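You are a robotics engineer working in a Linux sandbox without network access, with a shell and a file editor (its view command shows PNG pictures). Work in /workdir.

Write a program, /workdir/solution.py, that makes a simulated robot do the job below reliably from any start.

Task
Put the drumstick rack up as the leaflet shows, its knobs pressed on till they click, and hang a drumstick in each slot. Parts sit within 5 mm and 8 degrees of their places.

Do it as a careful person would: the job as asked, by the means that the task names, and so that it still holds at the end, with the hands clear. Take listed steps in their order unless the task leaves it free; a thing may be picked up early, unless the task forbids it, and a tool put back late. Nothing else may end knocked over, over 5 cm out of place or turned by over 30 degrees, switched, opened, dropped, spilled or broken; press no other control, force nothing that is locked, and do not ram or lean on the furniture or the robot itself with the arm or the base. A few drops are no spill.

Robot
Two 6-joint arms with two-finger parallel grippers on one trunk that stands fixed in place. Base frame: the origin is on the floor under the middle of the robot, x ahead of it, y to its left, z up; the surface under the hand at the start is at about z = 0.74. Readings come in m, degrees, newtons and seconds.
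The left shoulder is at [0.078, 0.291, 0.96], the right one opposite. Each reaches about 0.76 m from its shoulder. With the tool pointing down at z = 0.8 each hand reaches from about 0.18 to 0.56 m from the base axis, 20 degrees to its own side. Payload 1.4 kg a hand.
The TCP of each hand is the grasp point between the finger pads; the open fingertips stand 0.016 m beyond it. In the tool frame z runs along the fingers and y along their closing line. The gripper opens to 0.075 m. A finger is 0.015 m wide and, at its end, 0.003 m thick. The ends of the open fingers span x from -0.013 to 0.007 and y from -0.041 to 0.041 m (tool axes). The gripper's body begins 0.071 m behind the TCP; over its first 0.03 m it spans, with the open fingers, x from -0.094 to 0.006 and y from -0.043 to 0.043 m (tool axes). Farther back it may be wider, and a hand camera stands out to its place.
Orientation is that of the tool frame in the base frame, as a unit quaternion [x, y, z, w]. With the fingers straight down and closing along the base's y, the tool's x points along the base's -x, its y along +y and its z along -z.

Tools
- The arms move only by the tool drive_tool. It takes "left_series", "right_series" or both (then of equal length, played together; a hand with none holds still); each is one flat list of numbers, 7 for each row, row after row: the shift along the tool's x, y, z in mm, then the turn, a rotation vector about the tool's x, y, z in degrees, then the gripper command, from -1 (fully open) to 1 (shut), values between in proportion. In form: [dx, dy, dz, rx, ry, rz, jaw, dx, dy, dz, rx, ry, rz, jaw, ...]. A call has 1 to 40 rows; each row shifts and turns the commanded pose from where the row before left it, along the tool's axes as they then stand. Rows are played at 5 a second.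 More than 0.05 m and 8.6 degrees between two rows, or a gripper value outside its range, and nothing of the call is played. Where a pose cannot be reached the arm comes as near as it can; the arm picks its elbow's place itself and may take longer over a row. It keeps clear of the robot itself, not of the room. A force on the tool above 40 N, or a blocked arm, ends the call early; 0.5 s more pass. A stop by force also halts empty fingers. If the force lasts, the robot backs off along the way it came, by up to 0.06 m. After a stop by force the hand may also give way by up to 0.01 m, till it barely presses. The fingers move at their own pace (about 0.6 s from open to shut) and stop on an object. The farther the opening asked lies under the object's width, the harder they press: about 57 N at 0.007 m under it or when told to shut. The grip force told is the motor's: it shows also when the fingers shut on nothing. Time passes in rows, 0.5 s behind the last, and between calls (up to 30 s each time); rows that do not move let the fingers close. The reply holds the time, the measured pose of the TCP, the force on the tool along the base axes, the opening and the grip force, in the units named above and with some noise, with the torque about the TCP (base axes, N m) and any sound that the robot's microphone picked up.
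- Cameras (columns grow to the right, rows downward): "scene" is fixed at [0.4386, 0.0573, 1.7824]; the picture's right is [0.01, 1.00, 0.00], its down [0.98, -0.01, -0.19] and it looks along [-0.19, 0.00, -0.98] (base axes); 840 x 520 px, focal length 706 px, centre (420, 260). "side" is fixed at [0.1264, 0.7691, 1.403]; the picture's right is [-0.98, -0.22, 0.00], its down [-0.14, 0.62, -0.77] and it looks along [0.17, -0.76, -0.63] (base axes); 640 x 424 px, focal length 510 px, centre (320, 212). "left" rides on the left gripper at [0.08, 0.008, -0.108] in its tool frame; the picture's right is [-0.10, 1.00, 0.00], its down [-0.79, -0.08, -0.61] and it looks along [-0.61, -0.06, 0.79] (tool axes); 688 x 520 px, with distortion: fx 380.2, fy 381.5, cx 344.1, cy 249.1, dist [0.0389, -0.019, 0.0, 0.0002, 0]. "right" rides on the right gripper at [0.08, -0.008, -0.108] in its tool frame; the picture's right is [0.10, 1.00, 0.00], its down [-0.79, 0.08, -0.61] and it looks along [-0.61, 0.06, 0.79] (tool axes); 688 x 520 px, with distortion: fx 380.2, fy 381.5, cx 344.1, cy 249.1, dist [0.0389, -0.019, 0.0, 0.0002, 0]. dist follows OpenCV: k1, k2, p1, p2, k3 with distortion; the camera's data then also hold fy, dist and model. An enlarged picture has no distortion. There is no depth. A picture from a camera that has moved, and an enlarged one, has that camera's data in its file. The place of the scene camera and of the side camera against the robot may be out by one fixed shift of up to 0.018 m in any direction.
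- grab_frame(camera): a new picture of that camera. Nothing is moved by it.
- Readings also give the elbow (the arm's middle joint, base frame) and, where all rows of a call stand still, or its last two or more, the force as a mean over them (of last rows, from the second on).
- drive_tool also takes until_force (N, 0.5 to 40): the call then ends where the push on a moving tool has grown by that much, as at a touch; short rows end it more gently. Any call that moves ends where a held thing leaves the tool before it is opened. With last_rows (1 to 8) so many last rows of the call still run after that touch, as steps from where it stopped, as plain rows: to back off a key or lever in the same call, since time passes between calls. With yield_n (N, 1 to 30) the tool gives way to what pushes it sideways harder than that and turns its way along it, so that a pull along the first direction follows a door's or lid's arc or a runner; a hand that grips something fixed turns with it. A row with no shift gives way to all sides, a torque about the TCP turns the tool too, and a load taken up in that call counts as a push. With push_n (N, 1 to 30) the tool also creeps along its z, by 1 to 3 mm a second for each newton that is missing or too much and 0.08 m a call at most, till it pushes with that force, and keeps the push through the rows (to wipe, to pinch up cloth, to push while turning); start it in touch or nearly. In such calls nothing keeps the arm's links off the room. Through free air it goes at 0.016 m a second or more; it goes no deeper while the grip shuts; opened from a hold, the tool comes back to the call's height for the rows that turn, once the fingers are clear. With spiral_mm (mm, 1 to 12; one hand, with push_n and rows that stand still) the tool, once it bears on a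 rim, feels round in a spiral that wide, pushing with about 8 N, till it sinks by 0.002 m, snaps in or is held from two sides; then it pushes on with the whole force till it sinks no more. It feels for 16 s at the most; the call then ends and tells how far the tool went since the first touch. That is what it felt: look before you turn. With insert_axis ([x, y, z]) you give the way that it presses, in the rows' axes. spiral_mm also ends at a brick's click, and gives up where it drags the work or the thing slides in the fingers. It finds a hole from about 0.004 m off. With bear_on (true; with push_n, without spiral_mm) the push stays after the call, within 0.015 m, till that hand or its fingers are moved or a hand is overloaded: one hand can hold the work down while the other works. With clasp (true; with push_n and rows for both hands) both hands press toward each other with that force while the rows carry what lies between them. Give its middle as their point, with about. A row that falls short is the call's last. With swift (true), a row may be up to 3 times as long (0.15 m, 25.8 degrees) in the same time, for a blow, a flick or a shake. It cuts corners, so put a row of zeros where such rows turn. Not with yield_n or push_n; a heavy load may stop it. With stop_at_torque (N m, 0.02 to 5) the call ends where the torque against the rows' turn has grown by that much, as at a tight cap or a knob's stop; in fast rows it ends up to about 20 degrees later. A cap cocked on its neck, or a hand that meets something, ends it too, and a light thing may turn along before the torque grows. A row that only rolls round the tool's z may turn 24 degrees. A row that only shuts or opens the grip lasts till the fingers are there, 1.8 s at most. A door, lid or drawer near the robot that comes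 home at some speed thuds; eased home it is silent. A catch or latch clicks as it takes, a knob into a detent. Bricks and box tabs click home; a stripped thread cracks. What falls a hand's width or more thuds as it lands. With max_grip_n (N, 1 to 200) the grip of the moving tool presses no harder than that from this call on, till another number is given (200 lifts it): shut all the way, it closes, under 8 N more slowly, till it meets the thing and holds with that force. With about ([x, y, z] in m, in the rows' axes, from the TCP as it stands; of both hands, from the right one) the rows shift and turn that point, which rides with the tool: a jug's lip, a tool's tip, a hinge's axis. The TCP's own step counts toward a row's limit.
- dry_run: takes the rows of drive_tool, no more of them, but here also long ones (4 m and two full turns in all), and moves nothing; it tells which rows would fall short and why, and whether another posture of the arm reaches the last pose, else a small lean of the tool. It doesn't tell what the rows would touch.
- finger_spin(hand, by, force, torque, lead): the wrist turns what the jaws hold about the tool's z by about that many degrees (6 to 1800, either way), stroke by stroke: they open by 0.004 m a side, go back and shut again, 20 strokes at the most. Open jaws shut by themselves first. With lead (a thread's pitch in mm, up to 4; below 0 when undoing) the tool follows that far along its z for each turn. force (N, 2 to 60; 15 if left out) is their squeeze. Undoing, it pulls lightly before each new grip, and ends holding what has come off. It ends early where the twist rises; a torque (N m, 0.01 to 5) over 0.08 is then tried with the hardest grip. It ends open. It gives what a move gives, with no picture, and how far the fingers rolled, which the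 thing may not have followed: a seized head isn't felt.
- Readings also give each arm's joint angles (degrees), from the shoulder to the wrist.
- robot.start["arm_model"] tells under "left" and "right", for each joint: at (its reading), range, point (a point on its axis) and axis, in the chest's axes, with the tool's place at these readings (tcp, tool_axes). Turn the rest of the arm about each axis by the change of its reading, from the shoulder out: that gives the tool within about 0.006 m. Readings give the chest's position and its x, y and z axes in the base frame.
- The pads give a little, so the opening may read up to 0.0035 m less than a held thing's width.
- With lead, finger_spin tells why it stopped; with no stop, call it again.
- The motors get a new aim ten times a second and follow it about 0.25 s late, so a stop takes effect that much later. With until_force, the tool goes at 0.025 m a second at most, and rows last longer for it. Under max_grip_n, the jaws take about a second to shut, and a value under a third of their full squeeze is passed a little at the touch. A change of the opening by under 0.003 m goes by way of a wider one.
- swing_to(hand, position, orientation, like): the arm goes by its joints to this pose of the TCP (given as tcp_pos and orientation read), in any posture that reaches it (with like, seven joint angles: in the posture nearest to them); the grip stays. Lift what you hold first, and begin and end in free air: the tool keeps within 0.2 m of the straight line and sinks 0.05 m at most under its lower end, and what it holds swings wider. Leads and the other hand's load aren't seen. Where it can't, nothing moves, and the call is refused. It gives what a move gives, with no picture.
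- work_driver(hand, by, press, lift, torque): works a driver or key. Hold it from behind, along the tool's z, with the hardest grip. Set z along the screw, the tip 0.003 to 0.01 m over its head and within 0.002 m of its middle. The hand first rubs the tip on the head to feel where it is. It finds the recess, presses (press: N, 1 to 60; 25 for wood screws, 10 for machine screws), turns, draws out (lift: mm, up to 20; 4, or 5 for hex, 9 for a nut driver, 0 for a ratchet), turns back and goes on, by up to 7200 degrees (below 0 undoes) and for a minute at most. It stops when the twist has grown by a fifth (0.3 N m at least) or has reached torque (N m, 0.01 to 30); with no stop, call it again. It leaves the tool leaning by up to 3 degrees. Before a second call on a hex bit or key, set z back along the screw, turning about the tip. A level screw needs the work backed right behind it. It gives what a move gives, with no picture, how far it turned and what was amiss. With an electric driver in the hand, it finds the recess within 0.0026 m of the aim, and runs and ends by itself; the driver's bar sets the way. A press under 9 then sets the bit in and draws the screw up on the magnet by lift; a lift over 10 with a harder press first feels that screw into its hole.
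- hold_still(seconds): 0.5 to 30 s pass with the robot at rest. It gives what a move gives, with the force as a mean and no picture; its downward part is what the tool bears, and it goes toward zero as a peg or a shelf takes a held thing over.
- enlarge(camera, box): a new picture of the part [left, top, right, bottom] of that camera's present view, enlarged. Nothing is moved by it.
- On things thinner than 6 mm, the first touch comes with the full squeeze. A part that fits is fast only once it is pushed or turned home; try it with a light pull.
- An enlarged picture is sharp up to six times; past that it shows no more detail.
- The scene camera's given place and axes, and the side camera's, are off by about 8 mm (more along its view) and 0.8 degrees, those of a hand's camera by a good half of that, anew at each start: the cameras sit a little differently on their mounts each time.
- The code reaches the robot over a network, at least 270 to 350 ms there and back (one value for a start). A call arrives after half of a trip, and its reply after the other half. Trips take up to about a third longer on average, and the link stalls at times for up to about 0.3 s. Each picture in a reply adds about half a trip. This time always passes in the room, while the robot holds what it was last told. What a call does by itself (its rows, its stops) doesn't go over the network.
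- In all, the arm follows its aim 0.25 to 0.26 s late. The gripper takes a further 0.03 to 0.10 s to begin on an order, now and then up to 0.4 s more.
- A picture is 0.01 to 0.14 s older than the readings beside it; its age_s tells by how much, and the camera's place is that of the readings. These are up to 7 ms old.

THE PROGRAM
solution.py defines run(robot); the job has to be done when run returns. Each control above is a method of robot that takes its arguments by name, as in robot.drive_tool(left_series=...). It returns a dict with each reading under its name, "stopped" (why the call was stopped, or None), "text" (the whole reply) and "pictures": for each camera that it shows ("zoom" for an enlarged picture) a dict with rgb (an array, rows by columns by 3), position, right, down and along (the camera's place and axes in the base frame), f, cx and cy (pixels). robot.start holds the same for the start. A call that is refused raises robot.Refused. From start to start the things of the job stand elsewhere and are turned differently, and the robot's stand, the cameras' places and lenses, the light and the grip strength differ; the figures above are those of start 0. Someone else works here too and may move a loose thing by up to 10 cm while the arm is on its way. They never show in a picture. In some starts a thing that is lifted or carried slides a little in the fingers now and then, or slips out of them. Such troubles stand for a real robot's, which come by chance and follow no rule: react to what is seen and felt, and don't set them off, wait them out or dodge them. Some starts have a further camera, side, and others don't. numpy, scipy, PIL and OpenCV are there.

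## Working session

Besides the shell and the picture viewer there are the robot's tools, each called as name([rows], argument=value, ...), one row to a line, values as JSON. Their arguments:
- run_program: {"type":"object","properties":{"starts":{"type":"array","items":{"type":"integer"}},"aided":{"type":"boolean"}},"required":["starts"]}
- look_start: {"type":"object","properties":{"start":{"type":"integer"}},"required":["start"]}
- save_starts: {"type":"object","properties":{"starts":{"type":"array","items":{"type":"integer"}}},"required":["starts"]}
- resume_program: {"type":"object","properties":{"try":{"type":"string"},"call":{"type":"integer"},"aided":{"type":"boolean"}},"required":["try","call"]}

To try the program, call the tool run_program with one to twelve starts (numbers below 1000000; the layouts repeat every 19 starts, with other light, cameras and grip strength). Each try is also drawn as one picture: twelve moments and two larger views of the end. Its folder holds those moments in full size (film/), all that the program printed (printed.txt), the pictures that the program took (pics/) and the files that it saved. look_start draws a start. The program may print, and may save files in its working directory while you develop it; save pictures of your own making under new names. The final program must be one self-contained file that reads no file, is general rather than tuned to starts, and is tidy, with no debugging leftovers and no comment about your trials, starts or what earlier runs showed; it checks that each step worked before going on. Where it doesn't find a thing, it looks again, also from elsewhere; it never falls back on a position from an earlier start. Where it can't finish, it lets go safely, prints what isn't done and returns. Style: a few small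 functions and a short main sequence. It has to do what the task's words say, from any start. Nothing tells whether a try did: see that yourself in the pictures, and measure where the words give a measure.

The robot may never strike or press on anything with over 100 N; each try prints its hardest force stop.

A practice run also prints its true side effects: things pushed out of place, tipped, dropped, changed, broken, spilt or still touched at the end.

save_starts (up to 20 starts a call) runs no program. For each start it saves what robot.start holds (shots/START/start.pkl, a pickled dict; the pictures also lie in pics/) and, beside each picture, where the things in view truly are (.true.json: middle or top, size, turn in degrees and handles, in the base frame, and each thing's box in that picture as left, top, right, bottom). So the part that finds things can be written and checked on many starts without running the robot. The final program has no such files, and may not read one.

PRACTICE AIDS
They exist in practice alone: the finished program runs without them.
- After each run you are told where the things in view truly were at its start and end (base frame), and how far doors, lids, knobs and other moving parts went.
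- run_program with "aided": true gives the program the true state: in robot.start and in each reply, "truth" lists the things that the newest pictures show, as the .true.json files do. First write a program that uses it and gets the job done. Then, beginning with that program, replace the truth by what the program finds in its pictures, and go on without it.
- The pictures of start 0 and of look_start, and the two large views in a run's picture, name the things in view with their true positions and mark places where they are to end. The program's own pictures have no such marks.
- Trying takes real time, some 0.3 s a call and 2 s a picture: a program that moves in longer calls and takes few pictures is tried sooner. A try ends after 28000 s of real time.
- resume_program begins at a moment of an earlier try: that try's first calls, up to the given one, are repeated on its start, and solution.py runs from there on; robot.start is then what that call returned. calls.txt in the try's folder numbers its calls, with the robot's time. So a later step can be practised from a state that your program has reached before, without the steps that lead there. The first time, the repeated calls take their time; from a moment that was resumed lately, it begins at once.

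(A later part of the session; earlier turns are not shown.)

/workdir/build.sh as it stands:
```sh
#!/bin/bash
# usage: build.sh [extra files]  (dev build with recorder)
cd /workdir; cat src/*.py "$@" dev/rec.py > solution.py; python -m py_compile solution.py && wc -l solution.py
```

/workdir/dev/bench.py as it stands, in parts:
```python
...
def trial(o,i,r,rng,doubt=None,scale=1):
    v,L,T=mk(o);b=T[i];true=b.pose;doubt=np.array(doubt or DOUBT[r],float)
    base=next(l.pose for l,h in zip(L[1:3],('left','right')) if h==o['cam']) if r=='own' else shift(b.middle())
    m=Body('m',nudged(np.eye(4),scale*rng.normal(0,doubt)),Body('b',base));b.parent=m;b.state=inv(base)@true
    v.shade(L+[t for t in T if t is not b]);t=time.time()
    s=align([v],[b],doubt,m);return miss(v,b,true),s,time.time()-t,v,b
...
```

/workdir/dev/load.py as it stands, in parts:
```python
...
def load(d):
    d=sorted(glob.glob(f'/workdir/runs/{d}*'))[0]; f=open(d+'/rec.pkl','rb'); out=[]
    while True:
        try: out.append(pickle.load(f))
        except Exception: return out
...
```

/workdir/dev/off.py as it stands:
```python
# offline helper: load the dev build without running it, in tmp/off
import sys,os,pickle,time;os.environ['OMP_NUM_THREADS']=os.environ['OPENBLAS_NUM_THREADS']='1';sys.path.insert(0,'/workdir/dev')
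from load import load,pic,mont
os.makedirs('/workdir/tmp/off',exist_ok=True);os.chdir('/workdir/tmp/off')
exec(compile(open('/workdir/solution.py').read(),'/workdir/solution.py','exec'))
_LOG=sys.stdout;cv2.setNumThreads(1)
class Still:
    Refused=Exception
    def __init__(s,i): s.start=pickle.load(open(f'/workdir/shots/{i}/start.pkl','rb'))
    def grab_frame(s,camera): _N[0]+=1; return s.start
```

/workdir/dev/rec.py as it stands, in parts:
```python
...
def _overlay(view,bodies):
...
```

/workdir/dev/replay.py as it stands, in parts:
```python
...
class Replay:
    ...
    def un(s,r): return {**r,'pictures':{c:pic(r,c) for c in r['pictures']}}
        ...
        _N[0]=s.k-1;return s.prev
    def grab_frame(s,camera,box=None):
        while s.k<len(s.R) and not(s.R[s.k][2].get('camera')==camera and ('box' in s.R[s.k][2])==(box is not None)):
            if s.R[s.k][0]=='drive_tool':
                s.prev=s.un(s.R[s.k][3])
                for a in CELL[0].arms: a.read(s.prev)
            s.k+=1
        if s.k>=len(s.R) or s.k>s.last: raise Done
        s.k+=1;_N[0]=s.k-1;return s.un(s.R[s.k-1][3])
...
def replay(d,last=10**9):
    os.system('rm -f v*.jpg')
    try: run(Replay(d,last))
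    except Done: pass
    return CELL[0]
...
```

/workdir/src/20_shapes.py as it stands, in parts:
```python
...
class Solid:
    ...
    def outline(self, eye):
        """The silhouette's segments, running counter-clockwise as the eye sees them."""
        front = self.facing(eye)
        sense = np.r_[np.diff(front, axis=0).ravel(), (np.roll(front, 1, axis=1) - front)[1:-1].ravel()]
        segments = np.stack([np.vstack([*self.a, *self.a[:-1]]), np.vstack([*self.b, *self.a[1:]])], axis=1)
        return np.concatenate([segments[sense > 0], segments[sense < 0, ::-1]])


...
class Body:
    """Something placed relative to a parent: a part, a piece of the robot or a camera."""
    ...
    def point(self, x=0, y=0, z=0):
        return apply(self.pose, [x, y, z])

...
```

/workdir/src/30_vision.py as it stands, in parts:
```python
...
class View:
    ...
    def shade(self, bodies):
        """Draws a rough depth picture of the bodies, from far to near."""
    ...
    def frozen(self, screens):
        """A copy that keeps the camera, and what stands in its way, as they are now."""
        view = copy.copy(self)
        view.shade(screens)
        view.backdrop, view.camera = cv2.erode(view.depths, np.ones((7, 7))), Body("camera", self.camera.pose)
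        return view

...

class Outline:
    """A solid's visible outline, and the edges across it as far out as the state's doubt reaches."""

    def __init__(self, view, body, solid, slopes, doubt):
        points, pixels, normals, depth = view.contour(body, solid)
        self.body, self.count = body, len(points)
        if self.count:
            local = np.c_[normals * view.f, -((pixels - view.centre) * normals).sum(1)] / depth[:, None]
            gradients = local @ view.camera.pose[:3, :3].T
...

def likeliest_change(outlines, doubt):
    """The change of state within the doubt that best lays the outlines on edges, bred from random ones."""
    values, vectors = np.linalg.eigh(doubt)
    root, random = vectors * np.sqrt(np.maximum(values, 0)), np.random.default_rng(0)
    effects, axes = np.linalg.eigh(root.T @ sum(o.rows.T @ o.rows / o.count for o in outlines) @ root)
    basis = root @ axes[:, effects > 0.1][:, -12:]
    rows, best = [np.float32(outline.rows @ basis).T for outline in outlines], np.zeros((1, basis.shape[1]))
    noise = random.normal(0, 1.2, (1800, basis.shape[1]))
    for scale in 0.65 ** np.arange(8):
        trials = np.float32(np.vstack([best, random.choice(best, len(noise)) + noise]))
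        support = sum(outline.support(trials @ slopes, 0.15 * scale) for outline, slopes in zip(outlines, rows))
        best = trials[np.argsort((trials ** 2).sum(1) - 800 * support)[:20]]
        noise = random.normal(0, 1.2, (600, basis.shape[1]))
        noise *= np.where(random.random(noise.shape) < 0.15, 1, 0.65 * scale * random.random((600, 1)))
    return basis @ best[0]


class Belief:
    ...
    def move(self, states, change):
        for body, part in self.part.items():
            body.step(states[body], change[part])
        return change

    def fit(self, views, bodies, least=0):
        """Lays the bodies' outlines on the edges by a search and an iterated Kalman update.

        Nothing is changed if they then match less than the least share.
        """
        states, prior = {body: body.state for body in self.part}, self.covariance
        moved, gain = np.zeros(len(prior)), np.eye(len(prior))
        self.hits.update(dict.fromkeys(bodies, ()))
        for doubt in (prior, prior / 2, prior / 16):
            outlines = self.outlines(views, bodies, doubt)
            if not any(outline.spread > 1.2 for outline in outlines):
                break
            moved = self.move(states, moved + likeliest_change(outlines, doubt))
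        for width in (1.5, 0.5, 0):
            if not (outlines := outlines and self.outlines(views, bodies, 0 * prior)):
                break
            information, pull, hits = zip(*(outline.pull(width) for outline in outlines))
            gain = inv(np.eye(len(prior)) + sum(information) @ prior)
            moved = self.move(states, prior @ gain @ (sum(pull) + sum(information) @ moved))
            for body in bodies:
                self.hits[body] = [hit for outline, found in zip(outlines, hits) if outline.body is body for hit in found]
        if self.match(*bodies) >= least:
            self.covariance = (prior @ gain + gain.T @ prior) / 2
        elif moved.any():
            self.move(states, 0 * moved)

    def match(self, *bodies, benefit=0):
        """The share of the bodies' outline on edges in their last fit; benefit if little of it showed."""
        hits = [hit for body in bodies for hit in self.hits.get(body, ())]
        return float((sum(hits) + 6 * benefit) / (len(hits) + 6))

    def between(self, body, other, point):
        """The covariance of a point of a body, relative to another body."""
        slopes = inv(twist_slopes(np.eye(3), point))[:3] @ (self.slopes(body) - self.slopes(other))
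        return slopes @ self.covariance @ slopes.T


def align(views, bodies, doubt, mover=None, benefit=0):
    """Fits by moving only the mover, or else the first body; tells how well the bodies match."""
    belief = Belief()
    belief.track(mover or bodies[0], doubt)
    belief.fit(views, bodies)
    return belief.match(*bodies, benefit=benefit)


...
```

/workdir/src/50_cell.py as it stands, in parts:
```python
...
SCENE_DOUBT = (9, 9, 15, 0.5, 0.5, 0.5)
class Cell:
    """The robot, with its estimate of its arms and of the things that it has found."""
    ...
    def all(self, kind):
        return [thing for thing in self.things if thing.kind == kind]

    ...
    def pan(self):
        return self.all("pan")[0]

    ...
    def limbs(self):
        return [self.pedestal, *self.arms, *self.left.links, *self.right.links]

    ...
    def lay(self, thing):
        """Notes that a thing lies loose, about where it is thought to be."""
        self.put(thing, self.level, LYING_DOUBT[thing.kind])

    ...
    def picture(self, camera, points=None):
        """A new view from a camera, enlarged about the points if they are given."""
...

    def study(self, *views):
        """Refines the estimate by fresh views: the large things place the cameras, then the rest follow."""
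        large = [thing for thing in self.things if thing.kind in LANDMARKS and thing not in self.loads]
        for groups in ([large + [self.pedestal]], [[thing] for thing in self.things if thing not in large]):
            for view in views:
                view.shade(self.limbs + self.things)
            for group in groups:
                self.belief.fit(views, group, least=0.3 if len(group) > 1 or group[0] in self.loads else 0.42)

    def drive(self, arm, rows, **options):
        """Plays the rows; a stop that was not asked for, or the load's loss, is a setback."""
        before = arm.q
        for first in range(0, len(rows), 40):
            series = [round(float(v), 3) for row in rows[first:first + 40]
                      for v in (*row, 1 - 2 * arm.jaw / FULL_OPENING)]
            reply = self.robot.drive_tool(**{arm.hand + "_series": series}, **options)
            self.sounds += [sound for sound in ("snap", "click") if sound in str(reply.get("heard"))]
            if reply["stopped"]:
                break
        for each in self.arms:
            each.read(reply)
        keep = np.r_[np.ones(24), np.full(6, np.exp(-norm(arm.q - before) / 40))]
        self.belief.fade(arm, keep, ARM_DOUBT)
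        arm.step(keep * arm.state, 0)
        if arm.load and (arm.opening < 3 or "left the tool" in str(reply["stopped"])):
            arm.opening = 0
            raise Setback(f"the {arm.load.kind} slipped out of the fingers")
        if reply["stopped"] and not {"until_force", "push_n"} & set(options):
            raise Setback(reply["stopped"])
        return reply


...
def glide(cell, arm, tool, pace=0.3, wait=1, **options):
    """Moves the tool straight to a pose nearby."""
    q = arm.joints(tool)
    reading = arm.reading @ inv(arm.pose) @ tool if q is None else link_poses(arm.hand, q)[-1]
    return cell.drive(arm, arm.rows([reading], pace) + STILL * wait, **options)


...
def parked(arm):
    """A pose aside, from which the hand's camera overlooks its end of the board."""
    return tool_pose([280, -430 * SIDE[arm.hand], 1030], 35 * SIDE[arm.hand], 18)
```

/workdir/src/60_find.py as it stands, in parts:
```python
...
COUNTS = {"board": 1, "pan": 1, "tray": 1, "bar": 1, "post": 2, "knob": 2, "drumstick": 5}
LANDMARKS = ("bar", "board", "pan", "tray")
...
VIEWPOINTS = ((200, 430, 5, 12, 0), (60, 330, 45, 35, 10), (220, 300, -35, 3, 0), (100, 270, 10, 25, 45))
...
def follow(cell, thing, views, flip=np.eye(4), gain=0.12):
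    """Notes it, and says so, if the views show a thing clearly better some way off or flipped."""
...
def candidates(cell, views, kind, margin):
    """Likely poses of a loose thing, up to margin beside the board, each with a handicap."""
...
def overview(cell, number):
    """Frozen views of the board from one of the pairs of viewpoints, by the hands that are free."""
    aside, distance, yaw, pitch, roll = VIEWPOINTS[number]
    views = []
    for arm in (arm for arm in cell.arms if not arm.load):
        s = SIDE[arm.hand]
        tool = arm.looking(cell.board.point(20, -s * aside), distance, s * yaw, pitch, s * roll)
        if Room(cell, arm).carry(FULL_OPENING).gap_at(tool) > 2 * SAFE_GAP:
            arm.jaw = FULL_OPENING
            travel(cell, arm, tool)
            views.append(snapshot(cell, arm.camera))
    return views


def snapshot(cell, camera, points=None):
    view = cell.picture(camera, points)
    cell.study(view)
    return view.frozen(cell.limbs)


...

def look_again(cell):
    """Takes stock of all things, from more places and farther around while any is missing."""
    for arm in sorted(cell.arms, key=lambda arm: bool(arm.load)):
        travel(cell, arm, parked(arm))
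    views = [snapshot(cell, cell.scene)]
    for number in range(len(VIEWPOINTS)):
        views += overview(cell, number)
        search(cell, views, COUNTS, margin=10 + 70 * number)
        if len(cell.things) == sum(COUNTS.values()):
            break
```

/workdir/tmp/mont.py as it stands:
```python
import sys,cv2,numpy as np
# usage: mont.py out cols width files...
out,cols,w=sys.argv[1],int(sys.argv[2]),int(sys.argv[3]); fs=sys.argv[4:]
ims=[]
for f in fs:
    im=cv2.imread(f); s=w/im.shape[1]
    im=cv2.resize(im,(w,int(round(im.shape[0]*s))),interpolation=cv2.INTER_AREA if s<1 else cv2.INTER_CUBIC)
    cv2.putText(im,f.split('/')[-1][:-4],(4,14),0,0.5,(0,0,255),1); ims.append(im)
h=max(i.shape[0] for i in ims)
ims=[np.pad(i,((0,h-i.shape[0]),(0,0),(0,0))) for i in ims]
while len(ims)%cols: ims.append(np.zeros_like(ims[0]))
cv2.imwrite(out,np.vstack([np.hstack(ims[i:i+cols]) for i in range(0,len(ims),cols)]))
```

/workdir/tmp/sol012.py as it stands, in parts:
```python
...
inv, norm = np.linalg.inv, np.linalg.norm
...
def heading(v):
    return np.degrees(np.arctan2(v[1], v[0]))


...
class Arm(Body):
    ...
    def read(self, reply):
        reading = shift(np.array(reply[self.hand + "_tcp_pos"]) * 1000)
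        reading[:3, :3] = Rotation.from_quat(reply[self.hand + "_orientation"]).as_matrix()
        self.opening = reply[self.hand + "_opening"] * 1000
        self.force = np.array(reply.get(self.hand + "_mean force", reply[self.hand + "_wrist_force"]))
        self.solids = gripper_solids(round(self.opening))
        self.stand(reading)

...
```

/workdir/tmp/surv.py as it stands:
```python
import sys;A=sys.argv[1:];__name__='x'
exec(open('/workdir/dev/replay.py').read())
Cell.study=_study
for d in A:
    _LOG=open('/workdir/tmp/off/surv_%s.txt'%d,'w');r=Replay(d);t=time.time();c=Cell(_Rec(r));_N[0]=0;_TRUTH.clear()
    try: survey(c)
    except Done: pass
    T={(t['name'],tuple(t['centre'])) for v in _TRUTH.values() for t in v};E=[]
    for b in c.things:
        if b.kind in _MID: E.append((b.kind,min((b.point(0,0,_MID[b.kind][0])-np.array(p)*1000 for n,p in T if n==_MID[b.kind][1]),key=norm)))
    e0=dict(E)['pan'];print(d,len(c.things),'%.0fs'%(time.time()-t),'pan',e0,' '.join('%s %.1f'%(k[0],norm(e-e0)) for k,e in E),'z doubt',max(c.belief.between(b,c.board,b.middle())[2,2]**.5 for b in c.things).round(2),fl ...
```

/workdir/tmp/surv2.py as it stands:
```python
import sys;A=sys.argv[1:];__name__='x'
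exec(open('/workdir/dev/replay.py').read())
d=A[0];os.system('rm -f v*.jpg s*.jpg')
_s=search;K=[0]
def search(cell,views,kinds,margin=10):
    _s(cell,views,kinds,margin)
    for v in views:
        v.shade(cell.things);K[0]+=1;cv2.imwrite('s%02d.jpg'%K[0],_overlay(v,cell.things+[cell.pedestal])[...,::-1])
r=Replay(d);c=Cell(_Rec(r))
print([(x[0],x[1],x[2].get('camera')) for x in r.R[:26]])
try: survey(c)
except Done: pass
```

View /workdir/tmp/m.jpg

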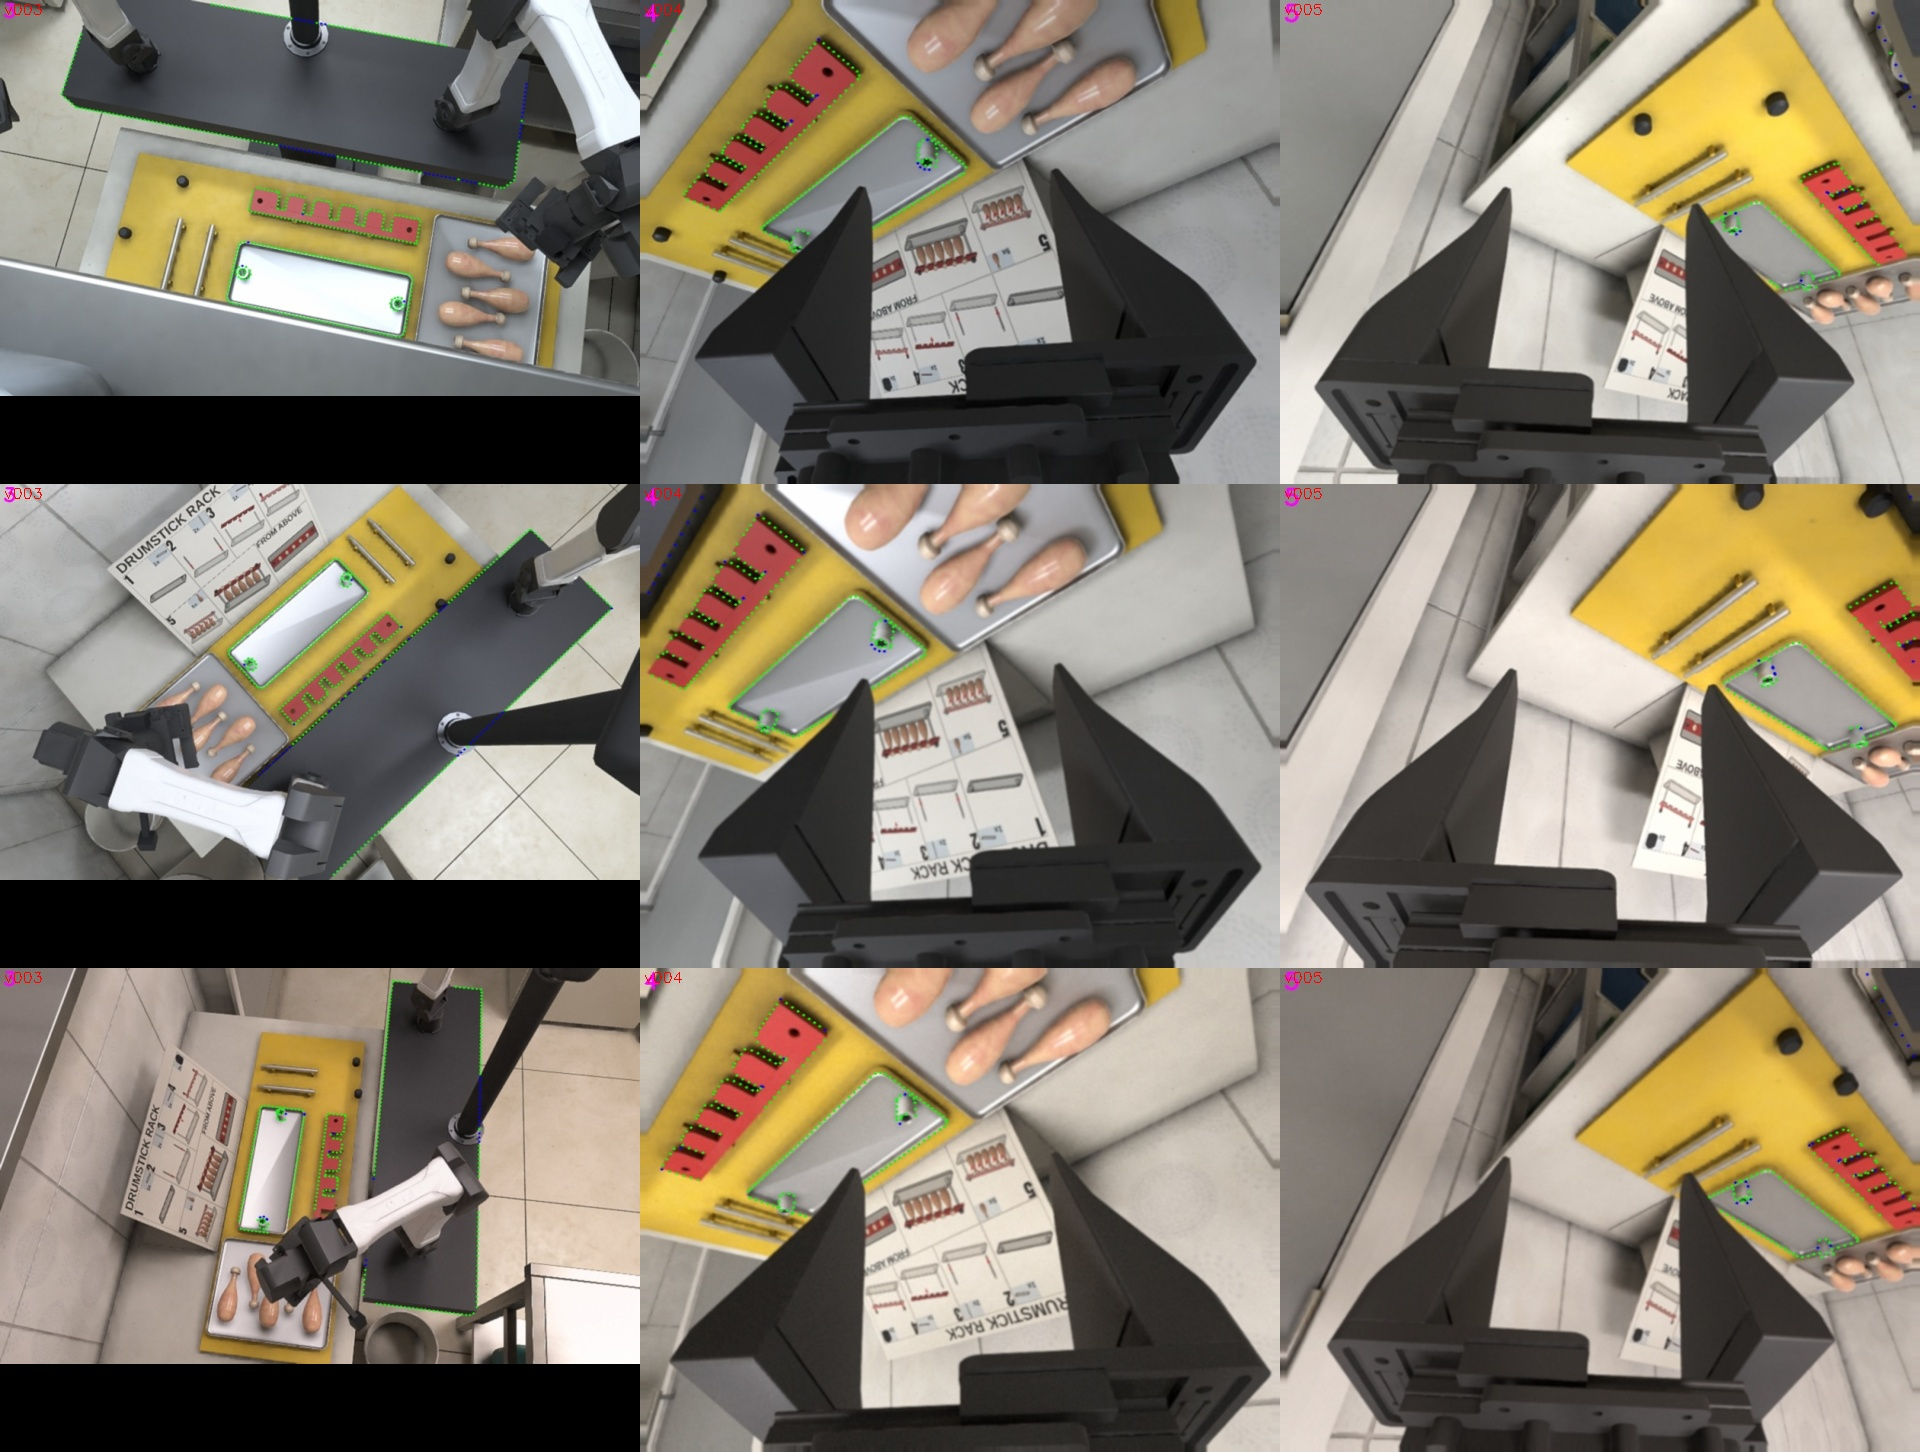

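```bash
cd /workdir; cat > tmp/e1.py <<'E'
import sys;sys.path.insert(0,'dev');from sub import sub
sub('30',("    def fit(self, views, bodies, least=0):","    def match("),'''    def descend(self, views, bodies, states, moved):
        """A search, then an iterated Kalman update, from a guess; gives the change and its covariance."""
        prior, gain = self.covariance, np.eye(len(moved))
        self.move(states, moved)
        self.hits = {**self.hits, **dict.fromkeys(bodies, ())}
        for doubt in (prior, prior / 2, prior / 16):
            outlines = self.outlines(views, bodies, doubt)
            if not any(outline.spread > 1.2 for outline in outlines):
                break
            moved = self.move(states, moved + likeliest_change(outlines, doubt))
        for width in (1.5, 0.5, 0):
            if not (outlines := outlines and self.outlines(views, bodies, 0 * prior)):
                break
            information, pull, hits = zip(*(outline.pull(width) for outline in outlines))
            gain = inv(np.eye(len(prior)) + sum(information) @ prior)
            moved = self.move(states, prior @ gain @ (sum(pull) + sum(information) @ moved))
            for body in bodies:
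                self.hits[body] = [hit for outline, found in zip(outlines, hits) if outline.body is body for hit in found]
        return moved, (prior @ gain + gain.T @ prior) / 2

    def fit(self, views, bodies, least=0, guesses=1):
        """Lays the bodies' outlines on the edges, unless they then match less than the least share."""
        states, none, trials = {body: body.state for body in self.part}, np.zeros(len(self.covariance)), []
        for k in range(guesses):
            guess = square_root(self.covariance) @ np.random.default_rng(k).normal(none) if k else none
            trials.append((*self.descend(views, bodies, states, guess), self.hits, self.match(*bodies)))
            if self.match(*bodies) > 0.8:
                break
        moved, covariance, self.hits, match = max(trials, key=lambda trial: trial[-1])
        self.move(states, moved if match >= least else none)
        if match >= least:
            self.covariance = covariance

''',
'''    values, vectors = np.linalg.eigh(doubt)
    root, random = vectors * np.sqrt(np.maximum(values, 0)), np.random.default_rng(0)
''','''    root, random = square_root(doubt), np.random.default_rng(0)
''',
'def likeliest_change(','''def square_root(covariance):
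    values, vectors = np.linalg.eigh(covariance)
    return vectors * np.sqrt(np.maximum(values, 0))


def likeliest_change(''')
sub('50',("    def study(self, *views):","    def drive("),'''    def study(self, *views, least=0.3, guesses=1):
        """Refines the estimate by fresh views: the large things place the cameras, then the rest follow."""
        large = [thing for thing in self.things if thing.kind in LANDMARKS and thing not in self.loads]
        shade(views, self.limbs + self.things)
        self.belief.fit(views, large + [self.pedestal], least, guesses)
        shade(views, self.limbs + self.things)
        for thing in (thing for thing in self.things if thing not in large):
            self.belief.fit(views, [thing], 0.3 if thing in self.loads else 0.42)

''')
sub('30','class Outline:','''def shade(views, bodies):
    for view in views:
        view.shade(bodies)


class Outline:''')
sub('60','''    for view in views:
        view.shade(cell.limbs + [other for other in cell.things if other is not thing])
''','''    shade(views, cell.limbs + [other for other in cell.things if other is not thing])
''','''    for view in views:
        view.shade(cell.things)
    found =''','''    shade(views, cell.things)
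    found =''',
'            views.append(snapshot(cell, arm.camera))','            views += snapshots(cell, arm.camera)',
("def snapshot(","def look_again"),'''def snapshots(cell, *cameras):
    """Studies a wide view from each camera; returns those, frozen, whose camera's place is known."""
    views = [cell.picture(camera) for camera in cameras]
    for view in views:
        cell.study(view, least=0.5, guesses=12)
    return [view.frozen(cell.limbs) for view in views
            if np.trace(cell.belief.between(view.camera, cell.pan, cell.pan.point())) < 200]


def survey(cell):
    """Finds the things, and learns the arms' errors by looking at them in several postures."""
    for arm in cell.arms:
        glide(cell, arm, parked(arm), pace=0.7)
    view = cell.picture(cell.scene)
    view.shade(cell.limbs[1:])
    align([view], [cell.pedestal], SCENE_DOUBT, cell.scene)
    for kind in ("bar", "pan"):
        for pose, _ in itertools.islice(candidates(cell, [view.frozen(cell.limbs)], kind, 0), 1):
            cell.things.append(Body(kind, pose))
            cell.lay(cell.things[-1])
    views = snapshots(cell, *cell.wide)
    search(cell, views, LANDMARKS)
    search(cell, views + overview(cell, 0), COUNTS)
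    for number in range(1, len(VIEWPOINTS)):
        overview(cell, number)
    cell.fixtures = [Body(thing.kind + " holder", thing.pose) for thing in cell.all("post") + cell.all("bar")]


''','    views = [snapshot(cell, cell.scene)]','    views = snapshots(cell, cell.scene)')
sub('dev/replay.py',"    def grab_frame(s,camera,box=None):\n","    def grab_frame(s,camera,box=None):\n        if camera=='scene' and s.R[s.k-1][2].get('camera')=='scene': return s.un(s.R[s.k-1][3])\n")
E
python tmp/e1.py; ./build.sh; (python tmp/surv.py 012_start0 012_start1 009_start1 012_start6 012_start2 012_start12 012_start16 011_start4 011_start0 > tmp/o1.txt 2>&1 &  python tmp/surv.py 007_start0 007_start14 007_start16 007_start2 007_start5 007_start8 006_start3 005_start10 009_start16 > tmp/o2.txt 2>&1; wait); cat tmp/o1.txt tmp/o2.txt
```

```text
1697 solution.py
012_start0 13 17s pan [-0.99 -0.75  0.21] p 0.0 b 0.6 p 3.9 p 0.9 k 0.5 k 2.0 d 0.9 d 0.9 d 0.7 d 1.2 d 0.6 z doubt 2.93
012_start1 12 19s pan [-2.52  1.02  0.55] p 0.0 b 1.3 p 2.9 p 4.8 k 2.5 k 2.5 d 1.5 d 1.0 d 1.4 d 2.1 z doubt 2.99
009_start1 12 17s pan [-2.66  0.71 -0.78] p 0.0 b 2.1 p 3.0 p 4.7 k 2.2 k 2.2 d 2.5 d 2.9 d 2.8 d 1.8 z doubt 3.15
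012_start6 13 18s pan [ 4.75 -3.12 -6.9 ] p 0.0 b 3.0 p 4.3 p 3.1 k 7.1 k 6.8 d 7.7 d 5.8 d 5.3 d 6.2 d 7.0 z doubt 2.23
012_start2 13 18s pan [-0.24  0.5   1.07] p 0.0 b 0.4 p 33.8 p 0.5 k 1.8 k 0.9 d 1.1 d 1.3 d 1.2 d 0.8 d 1.5 z doubt 1.15
012_start12 13 17s pan [-0.54 -0.47  1.05] p 0.0 b 0.6 p 0.7 p 4.1 k 4.4 k 3.2 d 1.2 d 0.8 d 0.5 d 0.8 d 1.3 z doubt 3.19
012_start16 13 19s pan [-0.61 -0.04  0.78] p 0.0 b 0.4 p 1.1 p 1.6 k 1.8 k 0.8 d 0.4 d 1.2 d 1.3 d 0.8 d 0.8 z doubt 1.07
011_start4 13 16s pan [-0.67  1.23  0.73] p 0.0 b 0.6 p 3.1 p 1.5 k 2.3 k 0.2 d 0.6 d 0.9 d 0.6 d 0.6 d 1.2 z doubt 1.48
011_start0 13 17s pan [-1.   -0.84 -0.11] p 0.0 b 0.7 p 3.9 p 2.1 k 0.6 k 1.9 d 0.8 d 0.9 d 3.3 d 1.1 d 0.6 z doubt 2.98
Traceback (most recent call last):
  File "/workdir/tmp/surv.py", line 11, in <module>
    e0=dict(E)['pan'];print(d,len(c.things),'%.0fs'%(time.time()-t),'pan',e0,' '.join('%s %.1f'%(k[0],norm(e-e0)) for k,e in E),'z doubt',max(c.belief.between(b,c.board,b.middle())[2,2]**.5 for b in c.things).round(2),flush=True)
                                                                                                                                          ~~~^^^^^^^^^^^^^^^^^^^^^^^^^^^^^^^^^^^^^^^^^^^^^^^^^^^^^^^^^^^^^^^^^^^
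  File "/workdir/tmp/surv.py", line 11, in <genexpr>
    e0=dict(E)['pan'];print(d,len(c.things),'%.0fs'%(time.time()-t),'pan',e0,' '.join('%s %.1f'%(k[0],norm(e-e0)) for k,e in E),'z doubt',max(c.belief.between(b,c.board,b.middle())[2,2]**.5 for b in c.things).round(2),flush=True)
                                                                                                                                                                 ^^^^^^^
  File "/workdir/solution.py", line 720, in board
    return self.all("board")[0]
           ~~~~~~~~~~~~~~~~~^^^
IndexError: list index out of range
```

```bash
cd /workdir; for r in 012_start1 012_start6 012_start2 007_start0; do echo $r; cat tmp/off/surv_$r.txt | cut -c1-330; done; head -20 runs/007_start0/calls.txt | cut -c1-100; python tmp/surv2.py 012_start6 | grep -E 'study|err' | cut -c1-300; cd tmp/off;  python ../mont.py ../m.jpg 3 640 s0[4-8].jpg v01[1357].jpg
```

```text
012_start1
[5 6s] bar [(1.0, 222, 69, 760, 'K'), (0.88, 222, 69, 760, ''), (0.66, 222, 122, 759, ''), (0.64, 222, 16, 760, ''), (0.5, 223, -38, 760, '')]
[5 6s] board [(0.66, 317, 89, 752, ''), (0.59, 318, -193, 752, ''), (0.55, 316, 219, 752, ''), (0.46, 317, 36, 752, '')]
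[5 6s] pan [(1.03, 367, 70, 752, 'K'), (0.92, 367, 70, 752, ''), (0.53, 390, 438, 752, ''), (0.38, 367, 233, 752, ''), (0.36, 379, 322, 752, '')]
[5 6s] tray [(0.95, 311, 379, 752, ''), (0.67, 265, 379, 752, ''), (0.59, 288, 149, 752, ''), (0.25, 317, -227, 752, '')]
[5 6s] board [(0.8, 317, 89, 752, 'K'), (0.71, 317, 89, 752, ''), (0.58, 318, -193, 752, ''), (0.47, 317, 36, 752, ''), (0.46, 317, 137, 752, '')]
[5 6s] pan [(1.04, 367, 70, 752, 'K'), (0.92, 367, 70, 752, ''), (0.38, 247, 95, 752, ''), (0.37, 366, 215, 752, ''), (0.36, 379, 321, 752, '')]
[5 6s] tray [(1.07, 311, 379, 752, 'K'), (0.95, 313, 379, 752, ''), (0.66, 267, 379, 752, ''), (0.58, 288, 149, 752, ''), (0.21, 317, -227, 752, '')]
[5 6s] bar [(1.01, 222, 69, 760, 'K'), (0.9, 222, 69, 760, ''), (0.66, 222, 122, 760, ''), (0.64, 222, 16, 760, ''), (0.58, 222, 175, 760, '')]
[5 6s] post [(0.78, 289, -161, 767, ''), (0.77, 289, -227, 768, ''), (0.72, 448, -161, 767, ''), (0.66, 448, -225, 767, ''), (0.38, 350, 474, 770, ''), (0.36, 401, 487, 767, ''), (0.32, 331, 308, 771, '')]
[5 6s] knob [(0.77, 243, -305, 752, ''), (0.6, 178, -208, 752, ''), (0.56, 243, -305, 769, ''), (0.49, 178, -209, 769, ''), (0.49, 253, -303, 762, ''), (0.34, 169, -209, 762, ''), (0.13, 369, -79, 753, '')]
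[5 6s] drumstick [(0.87, 274, 414, 769, ''), (0.78, 355, 414, 769, ''), (0.72, 320, 345, 768, ''), (0.67, 410, 345, 771, ''), (0.39, 268, 254, 768, ''), (0.09, 441, 179, 770, ''), (0.08, 437, 101, 769, ''), (0.04, 442, 115, 769, '')]
012_start6
[5 6s] bar [(1.01, 234, 70, 758, 'K'), (0.9, 234, 70, 758, ''), (0.7, 235, 123, 758, ''), (0.67, 233, 17, 758, ''), (0.55, 233, -36, 758, '')]
[5 6s] board [(0.73, 329, 87, 752, ''), (0.69, 325, -195, 751, ''), (0.6, 331, 217, 751, ''), (0.56, 329, 130, 751, '')]
[5 6s] pan [(1.03, 379, 67, 751, 'K'), (0.91, 379, 67, 751, ''), (0.37, 382, 228, 751, ''), (0.31, 385, 319, 751, ''), (0.3, 252, 320, 751, '')]
[5 6s] tray [(0.95, 331, 377, 751, ''), (0.69, 220, 379, 751, ''), (0.52, 301, 148, 751, ''), (0.39, 323, -274, 752, '')]
[7 45s] board [(0.8, 327, 87, 746, 'K'), (0.71, 326, 88, 746, ''), (0.66, 321, -171, 746, ''), (0.56, 324, -18, 746, ''), (0.53, 327, 173, 746, '')]
[7 45s] pan [(1.03, 375, 68, 746, 'K'), (0.92, 375, 68, 746, ''), (0.45, 409, 433, 746, ''), (0.38, 378, 255, 746, ''), (0.33, 383, 319, 746, '')]
[7 45s] tray [(0.9, 330, 378, 746, ''), (0.76, 331, 365, 746, 'K'), (0.5, 298, 149, 746, ''), (0.44, 296, 13, 746, ''), (0.34, 300, -215, 746, '')]
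[7 45s] bar [(0.96, 230, 71, 754, 'K'), (0.85, 230, 71, 754, ''), (0.69, 229, 18, 753, ''), (0.66, 231, 124, 754, ''), (0.62, 228, -35, 753, '')]
[7 45s] post [(0.7, 290, -231, 765, ''), (0.67, 292, -161, 760, ''), (0.63, 451, -164, 760, ''), (0.59, 449, -232, 761, ''), (0.35, 426, -95, 757, ''), (0.34, 368, 485, 766, ''), (0.34, 430, 66, 757, '')]
[7 45s] knob [(0.8, 370, -310, 744, ''), (0.79, 429, -296, 745, ''), (0.59, 370, -310, 762, ''), (0.55, 422, -302, 755, ''), (0.55, 429, -296, 763, ''), (0.41, 360, -311, 755, ''), (0.19, 237, 349, 746, '')]
[7 45s] drumstick [(0.78, 370, 411, 764, ''), (0.75, 426, 342, 763, ''), (0.75, 289, 414, 764, ''), (0.69, 334, 344, 764, ''), (0.59, 236, 346, 764, ''), (0.38, 272, 250, 771, ''), (0.14, 431, 108, 765, ''), (0.08, 430, -82, 764, '')]
012_start2
[5 6s] bar [(0.98, 275, 119, 761, 'K'), (0.86, 275, 119, 761, ''), (0.74, 275, 172, 761, ''), (0.65, 275, 66, 761, ''), (0.53, 275, 13, 761, '')]
[5 6s] board [(0.76, 370, 141, 752, ''), (0.75, 370, 141, 752, ''), (0.69, 370, 271, 752, ''), (0.63, 369, -140, 752, '')]
[5 6s] pan [(0.99, 420, 120, 752, 'K'), (0.88, 420, 120, 752, ''), (0.55, 445, 488, 752, ''), (0.39, 420, 299, 752, ''), (0.38, 433, 372, 752, '')]
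[5 6s] tray [(0.93, 370, 430, 752, ''), (0.68, 312, 430, 752, ''), (0.49, 435, 430, 752, ''), (0.4, 405, 209, 752, '')]
[9 36s] board [(0.87, 369, 140, 754, 'K'), (0.76, 369, 140, 754, ''), (0.6, 370, 265, 754, ''), (0.6, 369, -129, 754, ''), (0.53, 369, 189, 754, '')]
[9 36s] pan [(0.99, 420, 120, 754, 'K'), (0.88, 420, 120, 754, ''), (0.38, 419, 304, 754, ''), (0.34, 301, 143, 754, ''), (0.31, 419, 373, 754, '')]
[9 36s] tray [(1.08, 369, 430, 754, 'K'), (0.96, 369, 430, 754, ''), (0.69, 265, 430, 754, ''), (0.5, 433, 430, 754, ''), (0.4, 479, 430, 754, '')]
[9 36s] bar [(0.92, 275, 120, 762, 'K'), (0.82, 275, 120, 762, ''), (0.68, 275, 173, 762, ''), (0.63, 275, 67, 762, ''), (0.52, 275, 14, 762, '')]
[9 36s] post [(0.77, 340, -176, 768, ''), (0.75, 340, -111, 769, ''), (0.69, 500, -177, 768, ''), (0.66, 499, -111, 769, ''), (0.39, 474, -42, 766, ''), (0.34, 474, 113, 765, ''), (0.31, 401, 526, 763, '')]
[9 36s] knob [(0.77, 223, -123, 753, ''), (0.77, 237, -224, 753, ''), (0.61, 237, -224, 770, ''), (0.6, 223, -124, 770, ''), (0.45, 213, -122, 763, ''), (0.39, 228, -223, 762, ''), (0.09, 421, -29, 754, '')]
[9 36s] drumstick [(0.87, 276, 396, 771, ''), (0.83, 328, 464, 773, ''), (0.8, 410, 464, 772, ''), (0.8, 375, 396, 771, ''), (0.76, 466, 395, 771, ''), (0.37, 430, 303, 771, ''), (0.36, 327, 302, 767, ''), (0.22, 499, 238, 773, '')]
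007_start0
[1 2s]    reply drive_tool {'left hand out of reach, approached as far as the arm can': 'row 3 (row 3: joint 4 at its end (1 is at the shoulder); short by 0.011 m and 1.0 degrees)'}
[2 5s]    reply drive_tool {'right hand out of reach, approached as far as the arm can': 'row 12 (row 12: joint 4 at its end (1 is at the shoulder); short by 0.011 m and 1.0 degrees)'}
1 1.5 s drive_tool
2 4.7 s drive_tool
3 5.0 s grab_frame
[5 6s]   study ['scene'] bar:0.95 pan:0.92 L[0.0, 0.0, 0.0] R[0.0, 0.0, 0.0] 0.2s
[5 6s]      err bar[8.5, 0.3, -4.9]
[5 6s]   study ['left'] bar:0.83 pan:0.89 L[12.3, -4.5, -4.3] R[0.0, 0.0, 0.0] 0.1s
[5 6s]      err bar[8.6, 0.3, -4.2]
[5 6s]   study ['right'] bar:0.80 pan:0.84 L[0.2, -0.4, 1.2] R[3.1, 0.4, -0.2] 0.1s
[5 6s]      err bar[9.0, -0.3, -3.2]
[7 45s]   study ['right'] bar:0.71 boar:0.46 pan:0.88 tray:0.68 L[-1.3, 1.1, -4.1] R[9.5, -4.8, -7.6] 1.6s
[7 45s]      err bar[5.3, 1.4, -7.9] pan[5.0, -2.0, -8.1]
[11 50s]   study ['right'] boar:0.91 pan:0.90 post:0.90 post:0.91 knob:0.50 knob:0.62 L[-0.1, -0.3, 0.2] R[-1.1, -0.6, 0.8] 0.3s
[11 50s]      err pan[5.0, -2.5, -8.1] post[1.9, -4.5, -10.6] post[3.6, -4.2, -11.4] knob[-1.0, -4.1, -9.7] knob[-1.2, -4.9, -9.7]
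[13 60s]   study ['left'] boar:0.71 pan:0.87 tray:0.92 bar:0.14 drum:0.70 drum:0.43 drum:0.75 drum:0.70 L[7.4, 4.0, 1.4] R[-0.2, -0.5, 0.5] 0.4s
[13 60s]      err pan[4.9, -3.0, -7.5] bar[5.0, 0.2, -6.9] drum[13.7, -1.0, -7.5] drum[10.2, -4.6, -7.0] drum[10.4, -0.0, -6.5] drum[10.9, -1.4, -6.4]
[16 62s]   study ['right'] boar:0.91 pan:0.82 post:0.84 post:0.88 knob:0.71 knob:0.76 L[0.0, 0.0, 0.2] R[0.7, -0.7, 0.3] 0.3s
[16 62s]      err pan[4.9, -3.0, -7.4] post[0.7, -4.1, -8.6] post[1.8, -3.6, -8.1] knob[-2.1, -4.4, -9.0] knob[-1.5, -5.3, -9.0]
[27 71s]   study ['left'] boar:0.65 pan:0.83 tray:0.94 drum:0.73 drum:0.65 drum:0.88 drum:0.68 drum:0.74 L[1.3, 0.0, 0.3] R[-0.1, -0.1, 0.4] 0.3s
[27 71s]      err pan[4.7, -3.1, -6.9] drum[12.4, -2.4, -6.6] drum[10.5, -3.8, -6.7] drum[9.7, -1.8, -5.5] drum[10.8, -2.0, -6.3] drum[11.1, -0.1, -6.9]
[37 102s]   study ['right']  L[0.0, 0.0, 0.0] R[0.0, 0.0, 0.0] 0.6s
```

View /workdir/tmp/m.jpg

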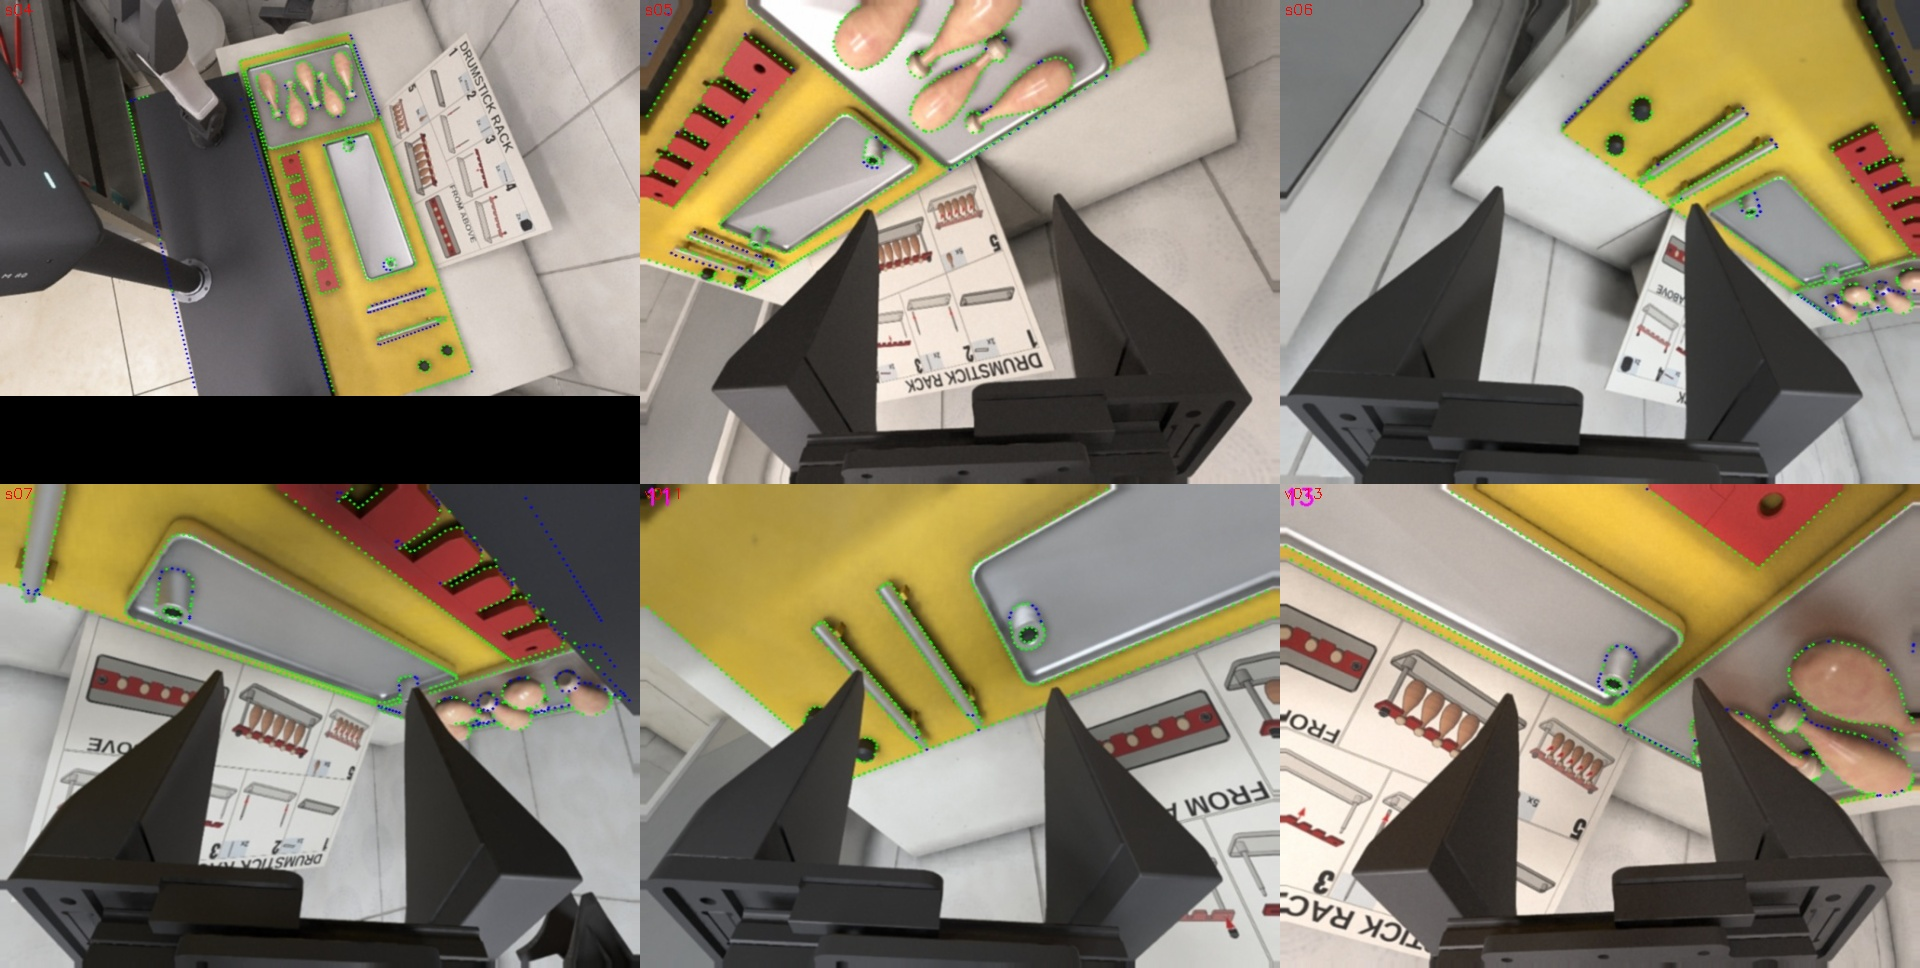

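```bash
cd /workdir; cat > tmp/e1.py <<'E'
import sys;sys.path.insert(0,'dev');from sub import sub
sub('30','def align(views, bodies, doubt, mover=None, benefit=0):','def align(views, bodies, doubt, mover=None, benefit=0, guesses=1):',
'    belief.fit(views, bodies)\n','    belief.fit(views, bodies, guesses=guesses)\n')
E
python tmp/e1.py; ./build.sh; cat > tmp/ped.py <<'E'
exec(open('/workdir/dev/off.py').read());import json
ims=[]
for i in range(19):
    r=Still(i);c=Cell(r);v=c.picture(c.scene);s0=c.scene.state
    T=[t for t in json.load(open(f'/workdir/shots/{i}/pics/000_scene.true.json'))['things'] if t['name']=='drip pan']
    o=[]
    for g in (0,1,12):
        c.scene.state=s0;v.shade(c.limbs[1:]);m=align([v],[c.pedestal],SCENE_DOUBT,c.scene,guesses=g) if g else 0
        f=v.frozen(c.limbs);P=[p for p,_ in itertools.islice(candidates(c,[f],'pan',0),1)]
        b=Body('pan',P[0] if P else np.eye(4));mp=align([f],[b],(8,8,6,0,0,3))
        o.append('%.2f pan %.2f %s yaw %.1f'%(m,mp,(b.point(0,0,17)-np.array(T[0]['centre'])*1000).round().astype(int) if T else '',heading(b.pose[:3,0])))
    print(i,*o,sep=' | ');v.shade(c.limbs[1:]);cv2.imwrite('p%02d.jpg'%i,_overlay(v,[c.pedestal,b])[...,::-1])
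E
python tmp/ped.py; cd tmp/off; python ../mont.py ../m.jpg 4 500 p[01]?.jpg
```

```text
1697 solution.py
0 | 0.00 pan 0.93 [  6  -3 -15] yaw -0.3 | 0.71 pan 0.92 [-1  0  0] yaw -0.1 | 0.71 pan 0.92 [-1  0  0] yaw -0.1
1 | 0.00 pan 0.88 [ 7 -3  1] yaw 0.7 | 0.81 pan 0.88 [-4  2  1] yaw 0.4 | 0.81 pan 0.88 [-4  2  1] yaw 0.4
2 | 0.00 pan 0.40 [ 131 -170   -4] yaw -0.5 | 0.77 pan 0.41 [ 154 -195    4] yaw -0.2 | 0.77 pan 0.40 [ 154 -195    4] yaw -0.2
3 | 0.00 pan 0.37 [ 156 -209   -1] yaw 0.2 | 0.69 pan 0.39 [ 156 -197    0] yaw 0.1 | 0.69 pan 0.40 [ 156 -197    0] yaw 0.1
4 | 0.00 pan 0.76 [  0 -20  -7] yaw -0.4 | 0.63 pan 0.88 [-3 -1 -4] yaw 0.1 | 0.63 pan 0.87 [-2 -1 -4] yaw 0.1
5 | 0.00 pan 0.45 [177  27  -3] yaw -0.4 | 0.78 pan 0.55 [ 38 253   0] yaw 2.9 | 0.79 pan 0.56 [ 38 253  -1] yaw 2.9
6 | 0.00 pan 0.53 [270 -30   0] yaw -1.9 | 0.45 pan 0.53 [284 -22   0] yaw -0.5 | 0.45 pan 0.53 [284 -22   0] yaw -0.5
7 | 0.00 pan 0.91 [2 2 0] yaw 0.0 | 0.52 pan 0.90 [-1  1  3] yaw 0.0 | 0.53 pan 0.91 [-1  1  3] yaw 0.0
8 | 0.00 pan 0.87 [  5 -22   5] yaw -0.6 | 0.54 pan 0.91 [ 0 -1  4] yaw -0.0 | 0.54 pan 0.91 [ 0 -1  4] yaw -0.0
9 | 0.00 pan 0.40 [-175  197    2] yaw 1.2 | 0.61 pan 0.59 [156 -19   1] yaw -0.2 | 0.61 pan 0.41 [157 167   0] yaw -0.5
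10 | 0.00 pan 0.89 [ 0 -3 -1] yaw -0.1 | 0.64 pan 0.90 [-3  0  0] yaw -0.2 | 0.79 pan 0.34 [-134  223    1] yaw -0.2
11 | 0.00 pan 0.36 [ 133 -159   -2] yaw 0.2 | 0.77 pan 0.91 [-3  2  1] yaw 0.2 | 0.77 pan 0.91 [-3  2  1] yaw 0.2
12 | 0.00 pan 0.63 [149 -90  -1] yaw 0.1 | 0.63 pan 0.62 [157 -90  -1] yaw 0.2 | 0.64 pan 0.62 [157 -90  -1] yaw 0.2
13 | 0.00 pan 0.92 [ 14 -10  -2] yaw 0.6 | 0.42 pan 0.94 [0 0 2] yaw 0.1 | 0.42 pan 0.93 [0 0 3] yaw 0.1
14 | 0.00 pan 0.89 [  0 -14  -3] yaw -0.2 | 0.51 pan 0.90 [-1 -2  3] yaw -0.2 | 0.51 pan 0.90 [-1 -2  3] yaw -0.2
15 | 0.00 pan 0.66 [157  -5  -4] yaw -0.4 | 0.70 pan 0.66 [ 129 -255    6] yaw 0.1 | 0.72 pan 0.67 [ 127 -253    6] yaw 0.0
16 | 0.00 pan 0.80 [-13 -47   3] yaw -0.7 | 0.75 pan 0.76 [ -2 -60   2] yaw 0.0 | 0.75 pan 0.76 [ -2 -60   3] yaw -0.1
17 | 0.00 pan 0.62 [ 165 -205   -1] yaw 0.3 | 0.51 pan 0.92 [-3  3  0] yaw 0.3 | 0.51 pan 0.92 [-3  3  0] yaw 0.3
18 | 0.00 pan 0.94 [-11   0  -6] yaw -0.2 | 0.56 pan 0.94 [-1  1  0] yaw -0.0 | 0.57 pan 0.94 [-1  1  0] yaw -0.0
```

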